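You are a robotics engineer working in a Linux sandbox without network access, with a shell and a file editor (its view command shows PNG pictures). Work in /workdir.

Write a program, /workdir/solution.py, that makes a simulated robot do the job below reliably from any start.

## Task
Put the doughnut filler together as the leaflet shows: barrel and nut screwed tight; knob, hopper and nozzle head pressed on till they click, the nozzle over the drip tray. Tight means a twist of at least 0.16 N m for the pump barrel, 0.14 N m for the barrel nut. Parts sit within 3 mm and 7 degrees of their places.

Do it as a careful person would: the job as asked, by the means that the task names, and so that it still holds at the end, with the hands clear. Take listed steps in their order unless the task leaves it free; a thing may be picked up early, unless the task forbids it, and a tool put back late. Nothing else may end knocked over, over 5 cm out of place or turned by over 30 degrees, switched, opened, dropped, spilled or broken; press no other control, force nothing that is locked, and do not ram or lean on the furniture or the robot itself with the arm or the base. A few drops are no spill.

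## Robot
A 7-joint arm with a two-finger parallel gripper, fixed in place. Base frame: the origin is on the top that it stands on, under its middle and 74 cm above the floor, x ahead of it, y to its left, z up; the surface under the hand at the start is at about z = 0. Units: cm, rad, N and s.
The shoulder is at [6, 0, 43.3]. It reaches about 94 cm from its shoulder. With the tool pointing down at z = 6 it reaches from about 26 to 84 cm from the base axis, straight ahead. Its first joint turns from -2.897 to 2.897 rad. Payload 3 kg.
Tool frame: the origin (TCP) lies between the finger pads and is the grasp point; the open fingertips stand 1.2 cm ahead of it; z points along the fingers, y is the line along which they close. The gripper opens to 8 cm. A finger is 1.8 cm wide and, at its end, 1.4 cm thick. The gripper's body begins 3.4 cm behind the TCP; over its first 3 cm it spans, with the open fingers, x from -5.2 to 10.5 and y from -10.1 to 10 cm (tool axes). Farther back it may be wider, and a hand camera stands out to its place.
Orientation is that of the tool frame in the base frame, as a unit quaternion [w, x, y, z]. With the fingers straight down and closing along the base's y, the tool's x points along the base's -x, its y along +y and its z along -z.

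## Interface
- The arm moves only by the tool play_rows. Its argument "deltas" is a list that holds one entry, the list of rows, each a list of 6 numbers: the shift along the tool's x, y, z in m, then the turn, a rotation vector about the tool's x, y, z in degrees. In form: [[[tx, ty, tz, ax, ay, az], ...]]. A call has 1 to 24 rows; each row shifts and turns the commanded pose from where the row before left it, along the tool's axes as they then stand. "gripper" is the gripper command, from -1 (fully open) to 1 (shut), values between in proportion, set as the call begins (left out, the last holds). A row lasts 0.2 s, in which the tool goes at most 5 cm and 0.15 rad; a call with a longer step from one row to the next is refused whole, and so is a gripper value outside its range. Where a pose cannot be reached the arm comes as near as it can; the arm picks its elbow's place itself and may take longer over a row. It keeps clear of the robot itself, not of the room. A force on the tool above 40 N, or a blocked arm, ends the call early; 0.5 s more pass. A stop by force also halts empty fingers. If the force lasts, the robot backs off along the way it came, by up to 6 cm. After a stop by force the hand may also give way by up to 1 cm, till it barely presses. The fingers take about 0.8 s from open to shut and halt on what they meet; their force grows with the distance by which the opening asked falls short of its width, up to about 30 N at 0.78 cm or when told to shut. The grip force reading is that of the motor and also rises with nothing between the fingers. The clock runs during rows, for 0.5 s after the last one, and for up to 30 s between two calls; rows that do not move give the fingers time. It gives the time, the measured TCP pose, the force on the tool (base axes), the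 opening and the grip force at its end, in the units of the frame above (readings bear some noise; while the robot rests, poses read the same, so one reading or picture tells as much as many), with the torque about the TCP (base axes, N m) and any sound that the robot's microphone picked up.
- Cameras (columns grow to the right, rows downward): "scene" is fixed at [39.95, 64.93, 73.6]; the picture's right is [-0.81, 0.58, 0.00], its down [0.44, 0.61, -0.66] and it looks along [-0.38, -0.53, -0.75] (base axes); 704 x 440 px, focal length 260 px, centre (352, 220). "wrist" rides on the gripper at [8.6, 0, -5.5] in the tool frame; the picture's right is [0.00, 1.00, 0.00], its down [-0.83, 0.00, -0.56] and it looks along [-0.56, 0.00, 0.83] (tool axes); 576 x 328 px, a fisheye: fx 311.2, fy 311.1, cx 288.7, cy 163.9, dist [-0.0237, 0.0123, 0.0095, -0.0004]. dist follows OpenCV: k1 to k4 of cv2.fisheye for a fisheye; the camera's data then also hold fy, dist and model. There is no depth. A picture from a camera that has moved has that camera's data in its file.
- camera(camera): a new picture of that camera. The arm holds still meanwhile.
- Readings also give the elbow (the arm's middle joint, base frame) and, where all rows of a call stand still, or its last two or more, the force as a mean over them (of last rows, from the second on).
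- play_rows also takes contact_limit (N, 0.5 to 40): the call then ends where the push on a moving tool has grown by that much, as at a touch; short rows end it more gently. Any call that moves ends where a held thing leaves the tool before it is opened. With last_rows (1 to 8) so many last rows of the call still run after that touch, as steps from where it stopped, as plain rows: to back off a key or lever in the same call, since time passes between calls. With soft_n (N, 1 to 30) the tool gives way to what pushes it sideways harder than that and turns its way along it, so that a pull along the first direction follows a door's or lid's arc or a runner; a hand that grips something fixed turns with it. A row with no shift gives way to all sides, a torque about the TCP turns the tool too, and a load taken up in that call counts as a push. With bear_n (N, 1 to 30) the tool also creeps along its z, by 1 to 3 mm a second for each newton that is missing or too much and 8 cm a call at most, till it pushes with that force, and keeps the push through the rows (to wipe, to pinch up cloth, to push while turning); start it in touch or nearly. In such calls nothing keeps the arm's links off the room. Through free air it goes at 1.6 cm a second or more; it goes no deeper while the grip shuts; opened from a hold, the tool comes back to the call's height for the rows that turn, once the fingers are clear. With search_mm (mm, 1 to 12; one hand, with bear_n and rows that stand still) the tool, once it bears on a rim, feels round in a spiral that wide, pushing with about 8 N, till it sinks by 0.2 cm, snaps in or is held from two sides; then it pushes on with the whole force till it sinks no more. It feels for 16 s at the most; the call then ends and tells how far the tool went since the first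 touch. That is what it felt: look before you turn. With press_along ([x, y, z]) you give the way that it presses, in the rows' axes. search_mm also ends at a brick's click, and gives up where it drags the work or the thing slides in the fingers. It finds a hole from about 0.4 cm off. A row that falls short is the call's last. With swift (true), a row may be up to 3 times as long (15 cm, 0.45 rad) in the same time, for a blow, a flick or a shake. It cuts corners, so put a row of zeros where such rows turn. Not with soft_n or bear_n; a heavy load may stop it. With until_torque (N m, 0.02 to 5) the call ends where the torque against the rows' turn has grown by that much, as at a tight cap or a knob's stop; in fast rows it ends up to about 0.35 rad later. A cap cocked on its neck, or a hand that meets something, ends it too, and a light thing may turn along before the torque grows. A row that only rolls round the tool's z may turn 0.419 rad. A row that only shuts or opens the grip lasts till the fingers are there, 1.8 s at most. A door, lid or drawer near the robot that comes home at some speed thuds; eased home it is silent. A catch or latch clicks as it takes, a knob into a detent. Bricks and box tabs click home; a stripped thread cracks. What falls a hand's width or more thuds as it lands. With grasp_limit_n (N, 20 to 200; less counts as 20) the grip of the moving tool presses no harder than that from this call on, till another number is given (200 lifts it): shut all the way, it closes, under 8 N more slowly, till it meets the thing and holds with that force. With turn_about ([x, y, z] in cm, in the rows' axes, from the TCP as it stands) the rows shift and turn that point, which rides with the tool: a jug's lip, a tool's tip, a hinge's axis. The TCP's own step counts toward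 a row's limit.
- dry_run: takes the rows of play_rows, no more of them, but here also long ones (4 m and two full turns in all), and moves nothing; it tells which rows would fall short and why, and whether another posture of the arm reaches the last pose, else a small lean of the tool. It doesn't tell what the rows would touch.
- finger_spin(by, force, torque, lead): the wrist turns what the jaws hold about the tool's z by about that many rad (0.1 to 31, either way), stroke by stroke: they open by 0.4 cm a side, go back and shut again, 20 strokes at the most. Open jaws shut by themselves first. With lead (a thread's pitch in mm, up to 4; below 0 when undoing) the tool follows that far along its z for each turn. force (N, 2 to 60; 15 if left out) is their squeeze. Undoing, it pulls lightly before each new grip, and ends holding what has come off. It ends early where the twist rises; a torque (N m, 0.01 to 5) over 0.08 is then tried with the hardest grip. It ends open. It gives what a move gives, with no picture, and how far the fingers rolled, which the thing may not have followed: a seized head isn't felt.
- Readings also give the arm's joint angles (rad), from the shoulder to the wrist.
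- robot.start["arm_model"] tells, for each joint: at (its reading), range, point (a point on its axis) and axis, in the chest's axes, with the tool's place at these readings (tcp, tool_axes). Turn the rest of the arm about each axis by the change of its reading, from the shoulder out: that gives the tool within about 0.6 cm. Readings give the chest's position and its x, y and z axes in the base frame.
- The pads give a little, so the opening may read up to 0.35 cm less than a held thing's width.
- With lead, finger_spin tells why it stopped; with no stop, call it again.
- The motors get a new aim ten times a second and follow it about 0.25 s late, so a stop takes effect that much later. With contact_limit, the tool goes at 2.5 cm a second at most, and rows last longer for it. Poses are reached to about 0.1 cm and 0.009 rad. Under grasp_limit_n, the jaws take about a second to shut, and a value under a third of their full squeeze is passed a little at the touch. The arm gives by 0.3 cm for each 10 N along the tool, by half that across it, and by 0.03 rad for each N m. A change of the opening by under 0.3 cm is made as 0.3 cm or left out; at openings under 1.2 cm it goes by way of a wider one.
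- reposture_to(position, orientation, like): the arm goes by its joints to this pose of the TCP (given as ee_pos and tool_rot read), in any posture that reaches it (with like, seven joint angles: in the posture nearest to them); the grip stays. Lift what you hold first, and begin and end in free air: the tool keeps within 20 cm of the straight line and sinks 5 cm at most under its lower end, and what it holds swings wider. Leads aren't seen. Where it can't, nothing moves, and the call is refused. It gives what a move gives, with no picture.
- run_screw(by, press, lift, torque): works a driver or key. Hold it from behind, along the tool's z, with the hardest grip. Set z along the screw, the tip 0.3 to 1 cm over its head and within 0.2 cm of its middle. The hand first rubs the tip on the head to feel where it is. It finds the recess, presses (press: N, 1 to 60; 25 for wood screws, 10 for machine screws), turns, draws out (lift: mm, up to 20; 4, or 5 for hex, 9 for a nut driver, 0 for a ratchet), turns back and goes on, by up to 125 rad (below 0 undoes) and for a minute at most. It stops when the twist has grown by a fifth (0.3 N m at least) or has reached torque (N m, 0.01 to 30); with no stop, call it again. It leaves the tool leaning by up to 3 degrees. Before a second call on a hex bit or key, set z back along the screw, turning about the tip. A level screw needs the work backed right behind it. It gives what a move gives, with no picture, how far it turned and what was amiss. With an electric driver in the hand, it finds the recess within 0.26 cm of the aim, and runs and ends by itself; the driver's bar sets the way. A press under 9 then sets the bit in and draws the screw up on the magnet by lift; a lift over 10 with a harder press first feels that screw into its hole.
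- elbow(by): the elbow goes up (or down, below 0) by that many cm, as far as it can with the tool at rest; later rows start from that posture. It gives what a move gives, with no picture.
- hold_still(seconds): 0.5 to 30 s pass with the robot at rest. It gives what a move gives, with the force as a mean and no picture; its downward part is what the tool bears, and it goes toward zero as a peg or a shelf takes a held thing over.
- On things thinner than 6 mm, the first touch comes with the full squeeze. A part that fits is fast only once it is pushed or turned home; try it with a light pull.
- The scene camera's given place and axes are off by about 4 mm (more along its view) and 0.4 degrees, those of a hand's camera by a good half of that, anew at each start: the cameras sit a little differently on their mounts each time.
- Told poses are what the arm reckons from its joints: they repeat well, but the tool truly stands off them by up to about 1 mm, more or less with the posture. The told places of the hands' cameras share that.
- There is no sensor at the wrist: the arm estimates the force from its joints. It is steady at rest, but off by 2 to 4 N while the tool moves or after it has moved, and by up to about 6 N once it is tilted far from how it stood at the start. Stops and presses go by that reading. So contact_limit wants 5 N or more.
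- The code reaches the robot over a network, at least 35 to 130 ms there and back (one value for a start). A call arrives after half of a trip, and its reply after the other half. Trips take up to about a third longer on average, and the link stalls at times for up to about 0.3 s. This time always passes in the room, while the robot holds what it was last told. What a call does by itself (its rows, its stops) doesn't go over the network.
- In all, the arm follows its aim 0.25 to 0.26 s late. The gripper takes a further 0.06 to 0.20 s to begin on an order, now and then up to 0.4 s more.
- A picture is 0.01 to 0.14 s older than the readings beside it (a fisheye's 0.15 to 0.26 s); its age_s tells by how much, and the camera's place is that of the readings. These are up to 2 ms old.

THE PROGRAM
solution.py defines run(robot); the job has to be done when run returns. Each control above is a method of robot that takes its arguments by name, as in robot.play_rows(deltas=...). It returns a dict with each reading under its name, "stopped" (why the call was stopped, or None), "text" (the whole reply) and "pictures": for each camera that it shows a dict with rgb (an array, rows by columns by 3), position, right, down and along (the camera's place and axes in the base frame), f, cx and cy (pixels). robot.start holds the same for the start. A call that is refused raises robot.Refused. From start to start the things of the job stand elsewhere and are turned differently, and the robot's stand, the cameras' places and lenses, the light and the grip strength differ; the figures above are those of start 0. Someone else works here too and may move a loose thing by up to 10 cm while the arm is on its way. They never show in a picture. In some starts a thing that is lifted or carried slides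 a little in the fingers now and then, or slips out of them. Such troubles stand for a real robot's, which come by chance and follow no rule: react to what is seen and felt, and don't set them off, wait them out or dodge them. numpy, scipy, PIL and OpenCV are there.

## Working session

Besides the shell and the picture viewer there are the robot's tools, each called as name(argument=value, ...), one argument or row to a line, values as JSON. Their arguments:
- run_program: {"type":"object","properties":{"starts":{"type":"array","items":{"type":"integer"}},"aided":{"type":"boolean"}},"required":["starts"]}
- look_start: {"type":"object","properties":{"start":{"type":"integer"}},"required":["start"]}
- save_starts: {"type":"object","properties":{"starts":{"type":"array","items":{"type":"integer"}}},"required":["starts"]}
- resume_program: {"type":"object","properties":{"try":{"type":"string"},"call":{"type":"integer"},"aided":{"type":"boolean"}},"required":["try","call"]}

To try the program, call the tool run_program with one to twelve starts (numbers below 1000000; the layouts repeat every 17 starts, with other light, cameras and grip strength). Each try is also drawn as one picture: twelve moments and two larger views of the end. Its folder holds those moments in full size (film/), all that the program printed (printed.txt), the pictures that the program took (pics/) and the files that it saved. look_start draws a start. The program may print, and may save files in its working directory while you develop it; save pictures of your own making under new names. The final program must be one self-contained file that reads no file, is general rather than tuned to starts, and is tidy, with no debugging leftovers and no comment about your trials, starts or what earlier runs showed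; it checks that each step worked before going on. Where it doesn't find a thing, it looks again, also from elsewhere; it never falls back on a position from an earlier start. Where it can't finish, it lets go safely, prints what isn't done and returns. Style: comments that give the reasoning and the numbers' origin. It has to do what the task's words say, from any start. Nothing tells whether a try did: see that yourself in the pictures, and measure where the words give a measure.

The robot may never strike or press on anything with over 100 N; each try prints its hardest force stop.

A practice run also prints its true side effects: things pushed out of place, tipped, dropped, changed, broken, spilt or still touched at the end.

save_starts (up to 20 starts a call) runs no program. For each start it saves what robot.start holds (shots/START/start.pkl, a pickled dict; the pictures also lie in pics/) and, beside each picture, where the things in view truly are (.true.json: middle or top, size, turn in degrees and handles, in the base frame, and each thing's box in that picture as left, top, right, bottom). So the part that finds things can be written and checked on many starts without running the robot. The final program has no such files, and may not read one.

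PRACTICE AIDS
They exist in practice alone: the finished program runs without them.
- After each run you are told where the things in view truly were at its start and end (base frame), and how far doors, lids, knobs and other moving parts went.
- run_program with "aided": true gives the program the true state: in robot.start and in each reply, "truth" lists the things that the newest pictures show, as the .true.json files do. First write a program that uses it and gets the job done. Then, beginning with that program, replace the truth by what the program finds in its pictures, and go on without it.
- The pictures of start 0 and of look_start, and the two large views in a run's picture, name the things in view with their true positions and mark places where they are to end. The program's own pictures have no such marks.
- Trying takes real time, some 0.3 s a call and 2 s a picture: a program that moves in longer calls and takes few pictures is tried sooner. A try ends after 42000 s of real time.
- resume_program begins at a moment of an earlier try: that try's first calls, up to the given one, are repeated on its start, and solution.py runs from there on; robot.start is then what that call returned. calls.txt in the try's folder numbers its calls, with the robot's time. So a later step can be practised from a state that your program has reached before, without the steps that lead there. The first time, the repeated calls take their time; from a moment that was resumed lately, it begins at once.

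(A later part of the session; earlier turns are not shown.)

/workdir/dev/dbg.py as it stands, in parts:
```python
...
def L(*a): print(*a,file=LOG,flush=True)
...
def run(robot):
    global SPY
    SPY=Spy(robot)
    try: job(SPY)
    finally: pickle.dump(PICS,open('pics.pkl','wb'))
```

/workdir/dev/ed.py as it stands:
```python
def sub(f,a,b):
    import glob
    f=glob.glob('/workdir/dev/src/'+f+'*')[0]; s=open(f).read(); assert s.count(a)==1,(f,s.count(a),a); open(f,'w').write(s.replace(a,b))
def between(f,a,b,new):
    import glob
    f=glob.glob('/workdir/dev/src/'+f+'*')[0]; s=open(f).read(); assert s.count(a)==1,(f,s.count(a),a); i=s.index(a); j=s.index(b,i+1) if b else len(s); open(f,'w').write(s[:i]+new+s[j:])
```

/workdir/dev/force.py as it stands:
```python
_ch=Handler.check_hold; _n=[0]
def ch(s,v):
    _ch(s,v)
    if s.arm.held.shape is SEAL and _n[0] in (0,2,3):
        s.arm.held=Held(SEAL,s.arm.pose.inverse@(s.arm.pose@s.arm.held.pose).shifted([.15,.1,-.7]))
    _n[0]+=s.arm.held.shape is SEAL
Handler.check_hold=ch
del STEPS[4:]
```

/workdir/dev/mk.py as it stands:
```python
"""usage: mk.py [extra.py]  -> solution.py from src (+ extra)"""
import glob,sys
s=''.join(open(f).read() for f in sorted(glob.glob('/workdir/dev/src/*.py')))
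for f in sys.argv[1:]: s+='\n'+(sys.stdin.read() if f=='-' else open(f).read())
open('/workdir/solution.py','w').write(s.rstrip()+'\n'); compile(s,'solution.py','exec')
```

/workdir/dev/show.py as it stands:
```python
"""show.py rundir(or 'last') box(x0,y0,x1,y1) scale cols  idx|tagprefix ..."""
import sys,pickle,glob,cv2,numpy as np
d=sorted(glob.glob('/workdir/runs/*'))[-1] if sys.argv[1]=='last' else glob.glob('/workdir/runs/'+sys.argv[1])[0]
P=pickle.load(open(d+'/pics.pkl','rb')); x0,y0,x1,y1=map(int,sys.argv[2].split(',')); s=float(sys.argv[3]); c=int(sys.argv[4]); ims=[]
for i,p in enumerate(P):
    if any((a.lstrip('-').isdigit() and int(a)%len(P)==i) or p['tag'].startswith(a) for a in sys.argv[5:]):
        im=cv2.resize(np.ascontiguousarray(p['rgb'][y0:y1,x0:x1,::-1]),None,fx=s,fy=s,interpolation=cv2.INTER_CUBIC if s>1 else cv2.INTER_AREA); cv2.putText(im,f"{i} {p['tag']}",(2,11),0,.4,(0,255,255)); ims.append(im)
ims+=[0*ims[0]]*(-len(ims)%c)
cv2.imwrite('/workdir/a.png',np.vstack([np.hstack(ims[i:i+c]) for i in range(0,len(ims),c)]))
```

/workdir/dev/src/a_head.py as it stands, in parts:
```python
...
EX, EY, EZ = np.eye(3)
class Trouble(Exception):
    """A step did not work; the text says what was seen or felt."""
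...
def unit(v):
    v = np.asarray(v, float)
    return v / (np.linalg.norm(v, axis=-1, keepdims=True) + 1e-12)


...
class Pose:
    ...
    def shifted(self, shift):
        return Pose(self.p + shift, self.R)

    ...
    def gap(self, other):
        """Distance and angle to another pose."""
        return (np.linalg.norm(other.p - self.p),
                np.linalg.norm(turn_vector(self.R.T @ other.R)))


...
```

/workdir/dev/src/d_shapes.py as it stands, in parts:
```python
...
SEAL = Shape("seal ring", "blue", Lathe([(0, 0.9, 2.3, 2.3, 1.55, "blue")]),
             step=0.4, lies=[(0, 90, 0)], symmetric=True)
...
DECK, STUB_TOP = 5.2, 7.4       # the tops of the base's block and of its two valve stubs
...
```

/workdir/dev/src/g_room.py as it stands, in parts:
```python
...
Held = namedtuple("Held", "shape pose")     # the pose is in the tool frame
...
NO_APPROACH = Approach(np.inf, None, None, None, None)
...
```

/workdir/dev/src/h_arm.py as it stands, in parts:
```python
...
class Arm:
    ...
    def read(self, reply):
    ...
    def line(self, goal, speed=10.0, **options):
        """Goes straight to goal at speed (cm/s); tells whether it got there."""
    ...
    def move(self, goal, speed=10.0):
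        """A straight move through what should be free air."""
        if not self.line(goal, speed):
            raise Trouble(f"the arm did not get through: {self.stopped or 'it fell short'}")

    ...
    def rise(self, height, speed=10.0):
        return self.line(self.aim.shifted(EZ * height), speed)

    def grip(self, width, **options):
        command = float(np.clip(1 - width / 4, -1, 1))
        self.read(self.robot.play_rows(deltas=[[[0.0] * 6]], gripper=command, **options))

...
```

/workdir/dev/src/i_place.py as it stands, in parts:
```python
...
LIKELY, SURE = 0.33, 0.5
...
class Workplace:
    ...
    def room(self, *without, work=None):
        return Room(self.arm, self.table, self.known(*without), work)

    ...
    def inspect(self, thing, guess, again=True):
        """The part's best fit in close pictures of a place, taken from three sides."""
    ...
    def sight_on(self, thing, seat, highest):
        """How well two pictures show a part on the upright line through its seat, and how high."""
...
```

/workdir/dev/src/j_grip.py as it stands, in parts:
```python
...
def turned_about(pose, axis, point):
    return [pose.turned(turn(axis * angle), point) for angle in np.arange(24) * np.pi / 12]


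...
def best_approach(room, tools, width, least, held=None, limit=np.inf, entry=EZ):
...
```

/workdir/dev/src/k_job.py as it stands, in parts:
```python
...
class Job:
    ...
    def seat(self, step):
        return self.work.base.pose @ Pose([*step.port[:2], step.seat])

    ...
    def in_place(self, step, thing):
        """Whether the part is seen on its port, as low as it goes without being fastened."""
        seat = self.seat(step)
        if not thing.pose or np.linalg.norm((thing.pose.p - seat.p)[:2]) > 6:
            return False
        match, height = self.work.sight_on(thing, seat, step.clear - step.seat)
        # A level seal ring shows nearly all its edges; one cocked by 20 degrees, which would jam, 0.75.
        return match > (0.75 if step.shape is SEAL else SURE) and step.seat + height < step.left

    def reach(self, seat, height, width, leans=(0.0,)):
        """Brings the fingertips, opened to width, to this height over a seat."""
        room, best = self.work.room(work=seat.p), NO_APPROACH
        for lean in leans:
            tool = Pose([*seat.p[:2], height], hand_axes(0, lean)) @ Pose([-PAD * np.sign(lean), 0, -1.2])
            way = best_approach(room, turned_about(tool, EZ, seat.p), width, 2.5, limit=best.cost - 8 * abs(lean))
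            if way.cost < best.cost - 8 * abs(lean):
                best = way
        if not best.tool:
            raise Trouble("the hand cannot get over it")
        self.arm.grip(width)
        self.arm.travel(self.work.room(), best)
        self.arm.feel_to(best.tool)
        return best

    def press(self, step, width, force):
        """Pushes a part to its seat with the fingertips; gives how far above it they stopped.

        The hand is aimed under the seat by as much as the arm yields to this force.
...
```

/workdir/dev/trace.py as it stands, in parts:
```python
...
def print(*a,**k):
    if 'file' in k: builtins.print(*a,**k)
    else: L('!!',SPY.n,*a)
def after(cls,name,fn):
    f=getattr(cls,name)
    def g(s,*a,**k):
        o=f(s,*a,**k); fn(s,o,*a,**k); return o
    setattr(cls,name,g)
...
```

run_program(
  starts=[42,38],
  aided=true,
)

```text
start 42: the program ran to its end; ended at 736 s after 386 calls; force stops 0; side effects: none; picture: runs/033_start42/film.png
truly, at the start (base frame, cm): filler base middle [33.2, 7.5, 3.7], turned -47.0 degrees; valve middle [41.9, 25.4, 1.8], turned 17.0 degrees; seal ring middle [7.1, 25.4, 1.0], turned -39.0 degrees; valve middle [54.5, -22.9, 2.3], turned -65.0 degrees; seal ring middle [-2.9, 39.5, 0.5], turned 115.0 degrees; hopper lid middle [56.8, -5.7, 2.2], turned 30.0 degrees; spring middle [39.4, 30.3, 2.6], turned -170.0 degrees; piston middle [44.8, 21.7, 4.5], turned -16.0 degrees; dose ring middle [29.2, -16.2, 0.6], turned 125.0 degrees; hopper middle [12.8, 47.6, 6.0], turned -177.0 degrees; nozzle head middle [25.6, 38.6, 3.0], turned -16.0 degrees; pump barrel middle [50.7, 14.2, 2.0], turned 32.0 degrees; barrel nut middle [59.3, -19.4, 1.3], turned 125.0 degrees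; pump knob middle [22.7, -4.2, 1.5], turned -162.0 degrees; leaflet middle [74.5, 12.3, 13.3], turned -45.0 degrees; drying mat middle [58.6, -9.5, 0.3], turned -48.0 degrees
truly, at the end (base frame, cm): filler base middle [33.2, 7.5, 3.7], turned -47.0 degrees; valve middle [29.6, 16.3, 7.0], turned -151.0 degrees; seal ring middle [29.5, 15.8, 7.1], turned -109.0 degrees; valve middle [42.4, 2.7, 7.0], turned 67.0 degrees; seal ring middle [-2.9, 39.5, 0.5], turned 115.0 degrees; hopper lid middle [56.8, -5.7, 2.2], turned 30.0 degrees; spring middle [39.4, 30.3, 2.6], turned -170.0 degrees; piston middle [44.8, 21.7, 4.5], turned -16.0 degrees; dose ring middle [29.2, -16.2, 0.6], turned 125.0 degrees; hopper middle [12.8, 47.6, 6.0], turned -177.0 degrees; nozzle head middle [25.6, 38.6, 3.0], turned -16.0 degrees; pump barrel middle [50.7, 14.2, 2.0], turned 32.0 degrees; barrel nut middle [59.3, -19.4, 1.3], turned 125.0 degrees; pump knob middle [22.7, -4.2, 1.5], turned -162.0 degrees; drying mat middle [13.1, 32.7, 0.3], turned -39.0 degrees; drying mat middle [58.6, -9.5, 0.3], turned -48.0 degrees

start 38: the program ran to its end; ended at 607 s after 347 calls; force stops 0; side effects: none; picture: runs/033_start38/film.png
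truly, at the start (base frame, cm): filler base middle [34.0, 9.1, 3.7], turned -41.0 degrees; valve middle [13.7, 51.7, 0.8], turned 46.0 degrees; seal ring middle [9.9, 25.5, 1.0], turned -45.0 degrees; valve middle [58.6, -4.6, 2.3], turned -163.0 degrees; seal ring middle [-2.9, 38.6, 0.5], turned 132.0 degrees; hopper lid middle [73.3, -12.4, 2.2], turned -156.0 degrees; spring middle [50.6, 16.9, 2.6], turned 22.0 degrees; piston middle [64.4, -7.4, 5.0], turned -162.0 degrees; dose ring middle [28.8, -17.7, 0.6], turned 10.0 degrees; hopper middle [25.2, 37.3, 6.0], turned -51.0 degrees; nozzle head middle [40.4, 23.5, 2.3], turned 59.0 degrees; pump barrel middle [54.7, 0.2, 2.5], turned 32.0 degrees; barrel nut middle [34.9, -26.3, 0.8], turned -86.0 degrees; pump knob middle [17.0, 43.3, 2.0], turned -170.0 degrees; leaflet middle [74.5, 12.3, 13.3], turned -45.0 degrees
truly, at the end (base frame, cm): filler base middle [34.0, 9.1, 3.7], turned -41.0 degrees; valve middle [29.8, 17.5, 7.0], turned 15.0 degrees; seal ring middle [43.8, 5.4, 5.7], turned -8.0 degrees; valve middle [43.7, 5.3, 7.0], turned -99.0 degrees; seal ring middle [29.7, 17.5, 5.7], turned 125.0 degrees; hopper lid middle [73.3, -12.4, 2.2], turned -156.0 degrees; spring middle [50.6, 16.9, 2.6], turned 22.0 degrees; piston middle [64.4, -7.4, 5.0], turned -162.0 degrees; dose ring middle [28.8, -17.7, 0.6], turned 10.0 degrees; hopper middle [25.2, 37.3, 6.0], turned -51.0 degrees; nozzle head middle [40.4, 23.5, 2.3], turned 59.0 degrees; pump barrel middle [55.6, -0.9, 2.5], turned -50.0 degrees; barrel nut middle [34.9, -26.3, 0.8], turned -86.0 degrees; pump knob middle [17.0, 43.3, 2.0], turned -170.0 degrees; drying mat middle [59.0, -10.3, 0.3], turned -45.0 degrees; leaflet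 middle [74.5, 12.3, 13.3], turned -45.0 degrees
```

```bash
cd /workdir && for s in 42 38; do r=$(basename $(ls -d runs/*_start$s | tail -1)); echo $r; ./lf $r '/== .* seal/,$p' | grep -v -E "shows.*True|hand [0-9]" | head -30; done
```

```text
033_start42
== 103 seal 174.5
 insp 109 43 seal 0.96 [7.09 25.48 0.95] err[-0.01 0.08 -0.05] tilt0/0
 pick 118 lean41 cost 1.8 0.9 0.0 w3.74 to [29.76 16.33 7.]
 rel 125 [29.73 16.34 6.64] [1.5, 0.3, 1.7] 
 sight 49 seal 0.50 1.21 err[0.46 0.33 -1.55] tilt0/35
!! 131 seal: it is not seen in its place
== 137 seal 224.8
 sight 53 seal 0.27 1.18 err[0.46 0.33 -1.55] tilt0/35
 insp 147 56 seal 0.66 [29.38 16.08 7.24] err[0.08 0.08 0.04] tilt36/35
!! 156 seal: it slipped out of the fingers
== 178 seal 294.0
 sight 68 seal 0.36 1.25 err[0.66 0.13 -1.45] tilt0/40
 insp 195 74 seal 0.76 [29.16 16.34 7.24] err[0.06 0.14 0.14] tilt41/40
 insp 195 74 seal 0.76 [29.16 16.34 7.24] err[0.06 0.14 0.14] tilt41/40
!! 204 seal: it slipped out of the fingers
== 224 seal 393.8
 sight 86 seal 0.33 1.26 err[0.86 0.03 -2.05] tilt0/51
 insp 241 92 seal 0.76 [28.91 16.36 7.74] err[0.01 0.06 0.04] tilt49/51
 insp 241 92 seal 0.76 [28.91 16.36 7.74] err[0.01 0.06 0.04] tilt49/51
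!! 250 seal: it slipped out of the fingers
== 272 seal 496.7
 sight 104 seal 0.27 1.29 err[1.16 -0.07 -2.05] tilt0/62
 insp 289 110 seal 0.74 [28.58 16.42 7.75] err[-0.02 0.02 0.05] tilt61/62
 insp 289 110 seal 0.74 [28.58 16.42 7.75] err[-0.02 0.02 0.05] tilt61/62
!! 299 seal: it slipped out of the fingers
== 321 seal 604.9
 sight 122 seal 0.22 1.27 err[5.06 3.23 3.95] tilt0/180
 insp 339 128 seal 0.98 [24.74 13.17 1.63] err[0.04 0.07 -0.07] tilt0/180
 insp 339 128 seal 0.98 [24.74 13.17 1.63] err[0.04 0.07 -0.07] tilt0/180
 pick 349 lean10 cost 0.4 3.6 0.1 w3.71 to [44. -22. -0.]
033_start38
== 120 seal 216.7
 insp 128 49 seal 0.83 [-2.88 38.59 0.45] err[0.02 -0.01 -0.05] tilt0/0
 pick 137 lean20 cost 0.9 0.1 0.1 w3.54 to [29.78 17.47 7.]
 rel 145 [29.72 17.49 6.71] [-0.3, 1.3, -0.7] 
 sight 55 seal 0.47 1.32 err[0.28 0.17 -1.45] tilt0/31
!! 151 seal: it is not seen in its place
== 157 seal 270.7
 sight 59 seal 0.42 1.36 err[0.28 0.17 -1.45] tilt0/31
 insp 167 62 seal 0.71 [29.54 17.21 7.24] err[0.04 -0.09 0.14] tilt32/31
!! 177 seal: it slipped out of the fingers
== 195 seal 339.9
 sight 73 seal 0.41 1.33 err[0.18 -0.43 -1.45] tilt0/37
 insp 211 79 seal 0.77 [29.57 17.88 7.2] err[-0.03 -0.02 0.1] tilt36/37
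 insp 211 79 seal 0.77 [29.57 17.88 7.2] err[-0.03 -0.02 0.1] tilt36/37
 pick 220 lean20 cost 0.9 0.7 0.1 w3.71 to [29.78 17.47 7.]
 rel 227 [29.8 17.48 7.2] [1.1, 2.6, -3.4] 
 sight 85 seal 0.96 1.86 err[0.08 -0.03 -1.75] tilt0/5
 press 240 0.02 
== 240 seal 432.7
 insp 248 88 seal 0.97 [9.9 25.44 0.95] err[0. -0.06 -0.05] tilt0/0
 pick 259 lean37 cost 1.6 1.3 0.5 w3.6 to [22. 56. 0.]
 rel 263 [22.01 55.97 -0.42] [1.0, 0.6, -0.5] 
 insp 272 95 seal 0.84 [21.85 55.84 0.45] err[0.05 -0.06 -0.05] tilt0/0
 pick 281 lean0 cost 0.0 0.1 0.0 w3.54 to [43.75 5.19 7.]
 rel 288 [43.76 5.18 6.65] [0.7, 1.0, -0.4] 
 sight 101 seal 0.60 -0.17 err[0.15 0.39 -1.45] tilt0/40
!! 294 seal: it is not seen in its place
== 300 seal 529.8
 sight 105 seal 0.43 1.99 err[0.15 0.39 -1.45] tilt0/40
 insp 310 108 seal 0.77 [43.61 4.75 7.2] err[0.01 -0.05 0.1] tilt41/40
```

```bash
cd /workdir && python3 - <<'E'
exec(open('dev/ed.py').read())
between('k_','''        match, height = self.work.sight_on(thing, seat, step.clear - step.seat)''','''        room, best = self.work.room(work=seat.p), NO_APPROACH''','''        match, height = self.work.sight_on(thing, seat, step.clear - step.seat)
        # A level seal ring shows nearly all its edges; one cocked by 15 degrees, which may jam, 0.8.
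        if step.shape is SEAL and match < 0.8:
            self.level_ring(thing, seat)
            match, height = self.work.sight_on(thing, seat, step.clear - step.seat)
        return match > SURE and step.seat + height < step.left

    def level_ring(self, thing, seat):
        """Lifts the low side of a seal ring that hangs cocked on its stub."""
        arm = self.arm
        score, pose = self.work.inspect(thing, seat.shifted(EZ * 1.6))
        if score > SURE and pose.gap(seat)[0] < 3 and 0.2 < pose.tilt < np.pi - 0.2:
            way = self.reach(seat, DECK + 0.4, 6.5, across=unit(pose.axis * [1, 1, 0]))
            arm.grip(4.25)
            arm.rise(1.5, 1.5)
            arm.line(arm.aim.shifted(-EZ * 0.6), 1.2, contact_limit=6)
            arm.grip(5.5)
            arm.move(way.top)

    def reach(self, seat, height, width, leans=(0.0,), across=None):
        """Brings the fingertips, opened to width (along across, if given), to this height over a seat."""
''')
sub('k_','''            way = best_approach(room, turned_about(tool, EZ, seat.p), width, 2.5, limit=best.cost - 8 * abs(lean))
''','''            tools = [t for t in turned_about(tool, EZ, seat.p) if across is None or abs(t.R[:, 1] @ across) > 0.96]
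            way = best_approach(room, tools, width, 2.5, limit=best.cost - 8 * abs(lean))
''')
E
cat >> dev/trace.py <<'E'
after(Job,'level_ring',lambda s,o,*a:L('  feel-level',SPY.n))
E
sed -i 's/in (0,2,3)/<9/' dev/force.py; python3 dev/mk.py dev/dbg.py dev/trace.py dev/force.py
```

```text
(no output)
```

run_program(
  starts=[42,38],
  aided=true,
)

```text
start 42: the program ran to its end; ended at 993 s after 527 calls; force stops 0; side effects: none; picture: runs/034_start42/film.png
truly, at the start (base frame, cm): filler base middle [33.2, 7.5, 3.7], turned -47.0 degrees; valve middle [41.9, 25.4, 1.8], turned 17.0 degrees; seal ring middle [7.1, 25.4, 1.0], turned -39.0 degrees; valve middle [54.5, -22.9, 2.3], turned -65.0 degrees; seal ring middle [-2.9, 39.5, 0.5], turned 115.0 degrees; hopper lid middle [56.8, -5.7, 2.2], turned 30.0 degrees; spring middle [39.4, 30.3, 2.6], turned -170.0 degrees; piston middle [44.8, 21.7, 4.5], turned -16.0 degrees; dose ring middle [29.2, -16.2, 0.6], turned 125.0 degrees; hopper middle [12.8, 47.6, 6.0], turned -177.0 degrees; nozzle head middle [25.6, 38.6, 3.0], turned -16.0 degrees; pump barrel middle [50.7, 14.2, 2.0], turned 32.0 degrees; barrel nut middle [59.3, -19.4, 1.3], turned 125.0 degrees; pump knob middle [22.7, -4.2, 1.5], turned -162.0 degrees; leaflet middle [74.5, 12.3, 13.3], turned -45.0 degrees; drying mat middle [58.6, -9.5, 0.3], turned -48.0 degrees
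truly, at the end (base frame, cm): filler base middle [33.2, 7.6, 3.7], turned -47.0 degrees; valve middle [29.7, 16.4, 7.0], turned 106.0 degrees; seal ring middle [29.8, 16.4, 5.7], turned -120.0 degrees; valve middle [42.5, 2.9, 7.0], turned 67.0 degrees; seal ring middle [42.4, 2.8, 5.7], turned 22.0 degrees; hopper lid middle [56.8, -5.7, 2.2], turned 30.0 degrees; spring middle [39.4, 30.3, 2.6], turned -170.0 degrees; piston middle [44.8, 21.7, 4.5], turned -16.0 degrees; dose ring middle [29.2, -16.2, 0.6], turned 125.0 degrees; hopper middle [12.8, 47.6, 6.0], turned -177.0 degrees; nozzle head middle [25.6, 38.6, 3.0], turned -16.0 degrees; pump barrel middle [50.7, 14.2, 2.0], turned 32.0 degrees; barrel nut middle [59.3, -19.4, 1.3], turned 125.0 degrees; pump knob middle [22.7, -4.2, 1.5], turned -162.0 degrees; drying mat middle [58.6, -9.5, 0.3], turned -48.0 degrees; leaflet middle [74.5, 12.3, 13.3], turned -45.0 degrees

start 38: the program ran to its end; ended at 792 s after 404 calls; force stops 0; side effects: none; picture: runs/034_start38/film.png
truly, at the start (base frame, cm): filler base middle [34.0, 9.1, 3.7], turned -41.0 degrees; valve middle [13.7, 51.7, 0.8], turned 46.0 degrees; seal ring middle [9.9, 25.5, 1.0], turned -45.0 degrees; valve middle [58.6, -4.6, 2.3], turned -163.0 degrees; seal ring middle [-2.9, 38.6, 0.5], turned 132.0 degrees; hopper lid middle [73.3, -12.4, 2.2], turned -156.0 degrees; spring middle [50.6, 16.9, 2.6], turned 22.0 degrees; piston middle [64.4, -7.4, 5.0], turned -162.0 degrees; dose ring middle [28.8, -17.7, 0.6], turned 10.0 degrees; hopper middle [25.2, 37.3, 6.0], turned -51.0 degrees; nozzle head middle [40.4, 23.5, 2.3], turned 59.0 degrees; pump barrel middle [54.7, 0.2, 2.5], turned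 32.0 degrees; barrel nut middle [34.9, -26.3, 0.8], turned -86.0 degrees; pump knob middle [17.0, 43.3, 2.0], turned -170.0 degrees; leaflet middle [74.5, 12.3, 13.3], turned -45.0 degrees
truly, at the end (base frame, cm): filler base middle [34.0, 9.1, 3.7], turned -41.0 degrees; seal ring middle [9.9, 25.5, 1.0], turned -45.0 degrees; valve middle [29.7, 17.5, 7.0], turned 87.0 degrees; seal ring middle [26.5, 9.8, 1.7], turned 6.0 degrees; hopper lid middle [73.3, -12.4, 2.2], turned -156.0 degrees; spring middle [50.6, 16.9, 2.6], turned 22.0 degrees; piston middle [64.4, -7.4, 5.0], turned -162.0 degrees; dose ring middle [28.8, -17.7, 0.6], turned 10.0 degrees; hopper middle [25.2, 37.3, 6.0], turned -51.0 degrees; nozzle head middle [40.4, 23.5, 2.3], turned 59.0 degrees; pump barrel middle [55.6, -0.9, 2.5], turned -50.0 degrees; pump knob middle [17.0, 43.3, 2.0], turned -170.0 degrees; drying mat middle [16.6, 32.2, 0.3], turned -45.0 degrees; drying mat middle [59.0, -10.3, 0.3], turned -45.0 degrees
```

```bash
cd /workdir && for s in 42 38; do r=$(basename $(ls -d runs/*_start$s | tail -1)); echo $r; ./lf $r '/== .* seal/,$p' | grep -E "sight|level|press|!!|CRASH|Error" | sed 's/err.*tilt0//' | tr '\n' '|'; done
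```

```text
034_start42
 sight 49 seal 0.46 2.95 /44| feel-level 139| sight 54 seal 0.39 1.65 /44|!! 143 seal: it is not seen in its place| sight 58 seal 0.24 1.41 /44| feel-level 169| sight 63 seal 0.48 1.25 /33|!! 189 seal: it slipped out of the fingers| sight 78 seal 0.47 1.20 /37| feel-level 227| sight 83 seal 0.48 1.30 /49|!! 252 seal: it slipped out of the fingers| sight 101 seal 0.40 2.11 /42| feel-level 292| sight 106 seal 0.60 1.23 /17| press 303 -0.02 | sight 115 seal 0.39 1.95 /40| feel-level 342| sight 120 seal 0.41 1.31 /40|!! 346 seal: it is not seen in its place| sight 124 seal 0.53 1.23 /40| feel-level 370| sight 129 seal 0.52 1.24 /30| press 380 1.67 |!! 380 seal: it did not go down its stub| sight 137 seal 0.64 1.28 /31| feel-level 413| sight 142 seal 0.50 1.22 /34|!! 432 seal: it slipped out of the fingers| sight 156 seal 0.36 1.36 /55| feel-level 466| sight 161 seal 0.63 1.13 /31| press 477 0.24 |!! 477 seal: it did not go down its stub| sight 169 seal 0.47 0.62 /42| feel-level 511| sight 174 seal 0.52 1.18 /27| press 522 -0.05 |!! 524 The filler is put together.|034_start38
 sight 52 seal 0.38 1.26 /40| feel-level 154| sight 57 seal 0.38 2.13 /40|!! 158 seal: it is not seen in its place| sight 61 seal 0.38 1.33 /40| feel-level 183| sight 66 seal 0.58 1.66 /22| press 193 1.04 |!! 193 seal: it did not go down its stub| sight 74 seal 0.61 1.54 /19| feel-level 230| sight 79 seal 0.44 1.07 /30|!! 251 seal: it slipped out of the fingers| sight 93 seal 0.34 1.38 /40| feel-level 288| sight 98 seal 0.58 1.55 /21| press 298 2.02 |!! 298 seal: it did not go down its stub| sight 106 seal 0.61 1.46 /19| feel-level 335| sight 111 seal 0.50 1.28 /29| press 345 2.09 |!! 345 seal: it did not go down its stub| sight 119 seal 0.50 1.26 /28| feel-level 382| sight 124 seal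 0.34 1.23 /68|!! 402 seal: it slipped out of the fingers|!! 404 Not fitted: seal, seal ring|
```

```bash
cd /workdir && grep -n -A2 "^SEAL\|^VALVE" dev/src/d_shapes.py | cut -c1-150 | head -5; grep -n "STUB_TOP" dev/src/d_shapes.py | tail -1 | cut -c1-170; ./al 034_start38 178 182;  ./al 034_start38 225 229; ./lf 034_start38 '/== .* seal/,$p' | grep -E "insp" | head -5; grep -m1 ^base runs/034_start38/log.txt; rm -f a.png; python3 dev/show.py 034_start38 228,100,348,220 2 4 53 54 55 78
```

```text
150:VALVE = Shape("valve", "pale",
151-              Lathe([(0, 1.65, 0.82, 0.82, 0, "white"), (1.65, 3.6, 0.6, 0.6, 0, "white")]),
152-              step=0.3, lies=[(0, 91, 0), (0, 180, 0)])
153:SEAL = Shape("seal ring", "blue", Lathe([(0, 0.9, 2.3, 2.3, 1.55, "blue")]),
154-             step=0.4, lies=[(0, 90, 0)], symmetric=True)
187:DECK, STUB_TOP = 5.2, 7.4       # the tops of the base's block and of its two valve stubs
178 {'cl': 10} t323.4 p[29.76,17.54,6.85] F[0.9,-0.4,-0.4] Mz0.02 w6.43/0  
179 {'gripper': -0.0625} t324.6 p[29.71,17.23,6.83] F[-0.9,-6.9,-0.5] Mz0.02 w4.35/4  
180  t326.3 p[29.76,17.3,8.27] F[1.8,-1.8,-3.5] Mz-0.05 w4.42/6  
181 {'cl': 6} t327.7 p[29.77,17.3,8.09] F[0.8,-2.5,-0.3] Mz0.01 w4.42/5 stopped in row 3: touch 
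182 {'gripper': -0.375} t328.7 p[29.79,17.48,8.09] F[1.5,0.5,-0.2] Mz0.06 w5.51/0  
225 {'cl': 10} t419.6 p[29.81,17.57,6.82] F[0.4,1.3,0.2] Mz0.03 w6.49/0  
226 {'gripper': -0.0625} t420.9 p[29.73,17.29,6.83] F[-3.1,-3.4,0.5] Mz-0.02 w4.28/3  
227  t422.5 p[29.8,17.46,8.28] F[0.5,0.8,-1.9] Mz-0.09 w4.22/0  
228 {'cl': 6} t423.7 p[29.78,17.31,7.77] F[-0.9,-4.0,1.0] Mz0.03 w4.28/3  
229 {'gripper': -0.375} t425.2 p[29.77,17.3,7.78] F[0.2,1.2,-0.9] Mz0.09 w5.54/0  
 insp 125 46 seal 0.84 [-2.91 38.59 0.45] err[-0.01 -0.01 -0.05] tilt0/0
 insp 154 55 seal 0.00 [29.68 17.57 7.29] err[0.08 0.57 0.09] tilt4/40
 insp 174 64 seal 0.65 [29.55 17.02 7.29] err[-0.05 0.02 0.09] tilt41/40
 insp 221 77 seal 0.71 [29.67 17.39 7.25] err[-0.03 -0.01 0.05] tilt19/19
 insp 241 82 seal 0.71 [29.67 17.19 7.25] err[-0.03 -0.01 0.05] tilt31/30
base err[-0.06  0.08  0.4 ] tilt0/0 -41.2 mount [-0.1   0.03 -0.04]
```

View /workdir/a.png

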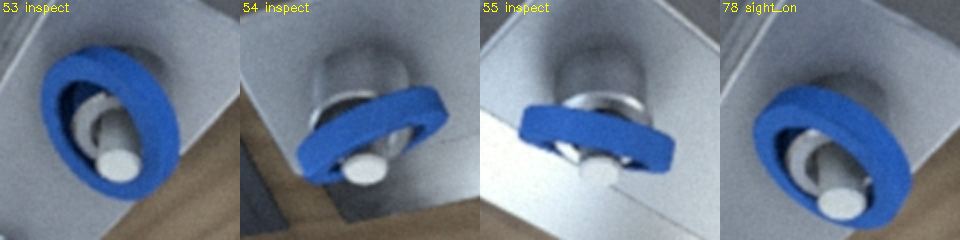

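```bash
cd /workdir && python3 - <<'E'
exec(open('dev/ed.py').read())
between('k_','''    def level_ring(self''','''    def reach(self''','''    def level_ring(self, thing, seat):
        """Lifts a cocked seal ring off its stub by its low and high sides; put back, it comes level."""
        arm, thing.astray = self.arm, True
        score, pose = self.work.inspect(thing, seat.shifted(EZ * 1.6))
        if score > SURE and pose.gap(seat)[0] < 3 and 0.2 < pose.tilt < np.pi - 0.2:
            way = self.reach(seat, DECK + 0.7, 6.5, across=unit(pose.axis * [1, 1, 0]))
            arm.grip(4.1)
            arm.rise(2.6, 2.0)
            for _ in range(2):
                arm.line(way.tool, 1.2, contact_limit=8)
            arm.grip(5.5)
            arm.move(way.top)

''')
E
python3 dev/mk.py dev/dbg.py dev/trace.py dev/force.py
```

```text
(no output)
```

run_program(
  starts=[38],
  aided=true,
)

```text
start 38: the program ran to its end; ended at 862 s after 441 calls; force stops 0; side effects: none; picture: runs/035_start38/film.png
truly, at the start (base frame, cm): filler base middle [34.0, 9.1, 3.7], turned -41.0 degrees; valve middle [13.7, 51.7, 0.8], turned 46.0 degrees; seal ring middle [9.9, 25.5, 1.0], turned -45.0 degrees; valve middle [58.6, -4.6, 2.3], turned -163.0 degrees; seal ring middle [-2.9, 38.6, 0.5], turned 132.0 degrees; hopper lid middle [73.3, -12.4, 2.2], turned -156.0 degrees; spring middle [50.6, 16.9, 2.6], turned 22.0 degrees; piston middle [64.4, -7.4, 5.0], turned -162.0 degrees; dose ring middle [28.8, -17.7, 0.6], turned 10.0 degrees; hopper middle [25.2, 37.3, 6.0], turned -51.0 degrees; nozzle head middle [40.4, 23.5, 2.3], turned 59.0 degrees; pump barrel middle [54.7, 0.2, 2.5], turned 32.0 degrees; barrel nut middle [34.9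, -26.3, 0.8], turned -86.0 degrees; pump knob middle [17.0, 43.3, 2.0], turned -170.0 degrees; leaflet middle [74.5, 12.3, 13.3], turned -45.0 degrees
truly, at the end (base frame, cm): filler base middle [34.0, 9.1, 3.7], turned -41.0 degrees; valve middle [43.7, 5.3, 7.0], turned 29.0 degrees; seal ring middle [30.0, 17.6, 7.1], turned -86.0 degrees; valve middle [29.7, 17.6, 7.0], turned 82.0 degrees; seal ring middle [-2.9, 38.6, 0.5], turned 132.0 degrees; hopper lid middle [73.3, -12.4, 2.2], turned -156.0 degrees; spring middle [50.6, 16.9, 2.6], turned 22.0 degrees; piston middle [64.4, -7.4, 5.0], turned -162.0 degrees; dose ring middle [28.8, -17.7, 0.6], turned 10.0 degrees; hopper middle [25.2, 37.3, 6.0], turned -51.0 degrees; nozzle head middle [40.4, 23.5, 2.3], turned 59.0 degrees; pump barrel middle [55.6, -0.9, 2.5], turned -50.0 degrees; barrel nut middle [34.9, -26.3, 0.8], turned -86.0 degrees; pump knob middle [17.0, 43.3, 2.0], turned -170.0 degrees; drying mat middle [16.6, 32.2, 0.3], turned -45.0 degrees; drying mat middle [59.0, -10.3, 0.3], turned -45.0 degrees
```

```bash
cd /workdir && for s in 38; do r=$(basename $(ls -d runs/*_start$s | tail -1)); echo $r; ./lf $r '/== .* seal/,$p' | grep -E "sight|level|press|!!|CRASH|Error" | sed 's/err.*tilt0//' | tr '\n' '|'; n=$(grep -m1 feel-level runs/$r/log.txt | awk '{print $2}'); ./al $r $((n-6)) $((n-1)); done
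```

```text
035_start38
!! 131 seal: it is no longer where it was seen| sight 69 seal 0.68 1.15 /28| feel-level 218| sight 74 seal 0.37 1.36 /43|!! 222 seal: it is not seen in its place| sight 81 seal 0.30 1.30 /43| feel-level 256| sight 86 seal 0.34 1.31 /42|!! 275 seal: it slipped out of the fingers| sight 99 seal 0.37 1.31 /39| feel-level 309| sight 104 seal 0.35 1.27 /42|!! 335 seal: it slipped out of the fingers| sight 120 seal 0.38 1.30 /40| feel-level 369| sight 125 seal 0.35 1.17 /35|!! 395 seal: it slipped out of the fingers| sight 141 seal 0.62 1.18 /39| feel-level 429| sight 146 seal 0.52 1.28 /28| press 439 2.13 |!! 439 seal: it did not go down its stub|!! 441 Not fitted: seal, seal ring|212 {'cl': 10} t398.4 p[29.8,17.51,7.14] F[1.5,1.7,-1.2] Mz0.02 w6.49/0  
213 {'gripper': -0.02499999999999991} t399.7 p[29.71,17.15,7.11] F[0.2,-4.2,1.0] Mz0.0 w4.22/4  
214  t401.8 p[29.76,17.45,9.67] F[0.7,0.4,-1.9] Mz-0.09 w4.08/0  
215 {'cl': 8} t404.4 p[29.82,17.52,7.91] F[-0.2,1.5,-1.4] Mz0.01 w4.08/0 stopped in row 10: touch 
216 {'cl': 8} t405.9 p[29.78,17.36,7.57] F[-1.1,0.7,-0.4] Mz-0.14 w4.11/0 stopped in row 4: touch 
217 {'gripper': -0.375} t406.9 p[29.8,17.5,7.56] F[-0.1,0.7,-1.8] Mz-0.14 w5.51/0  
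```

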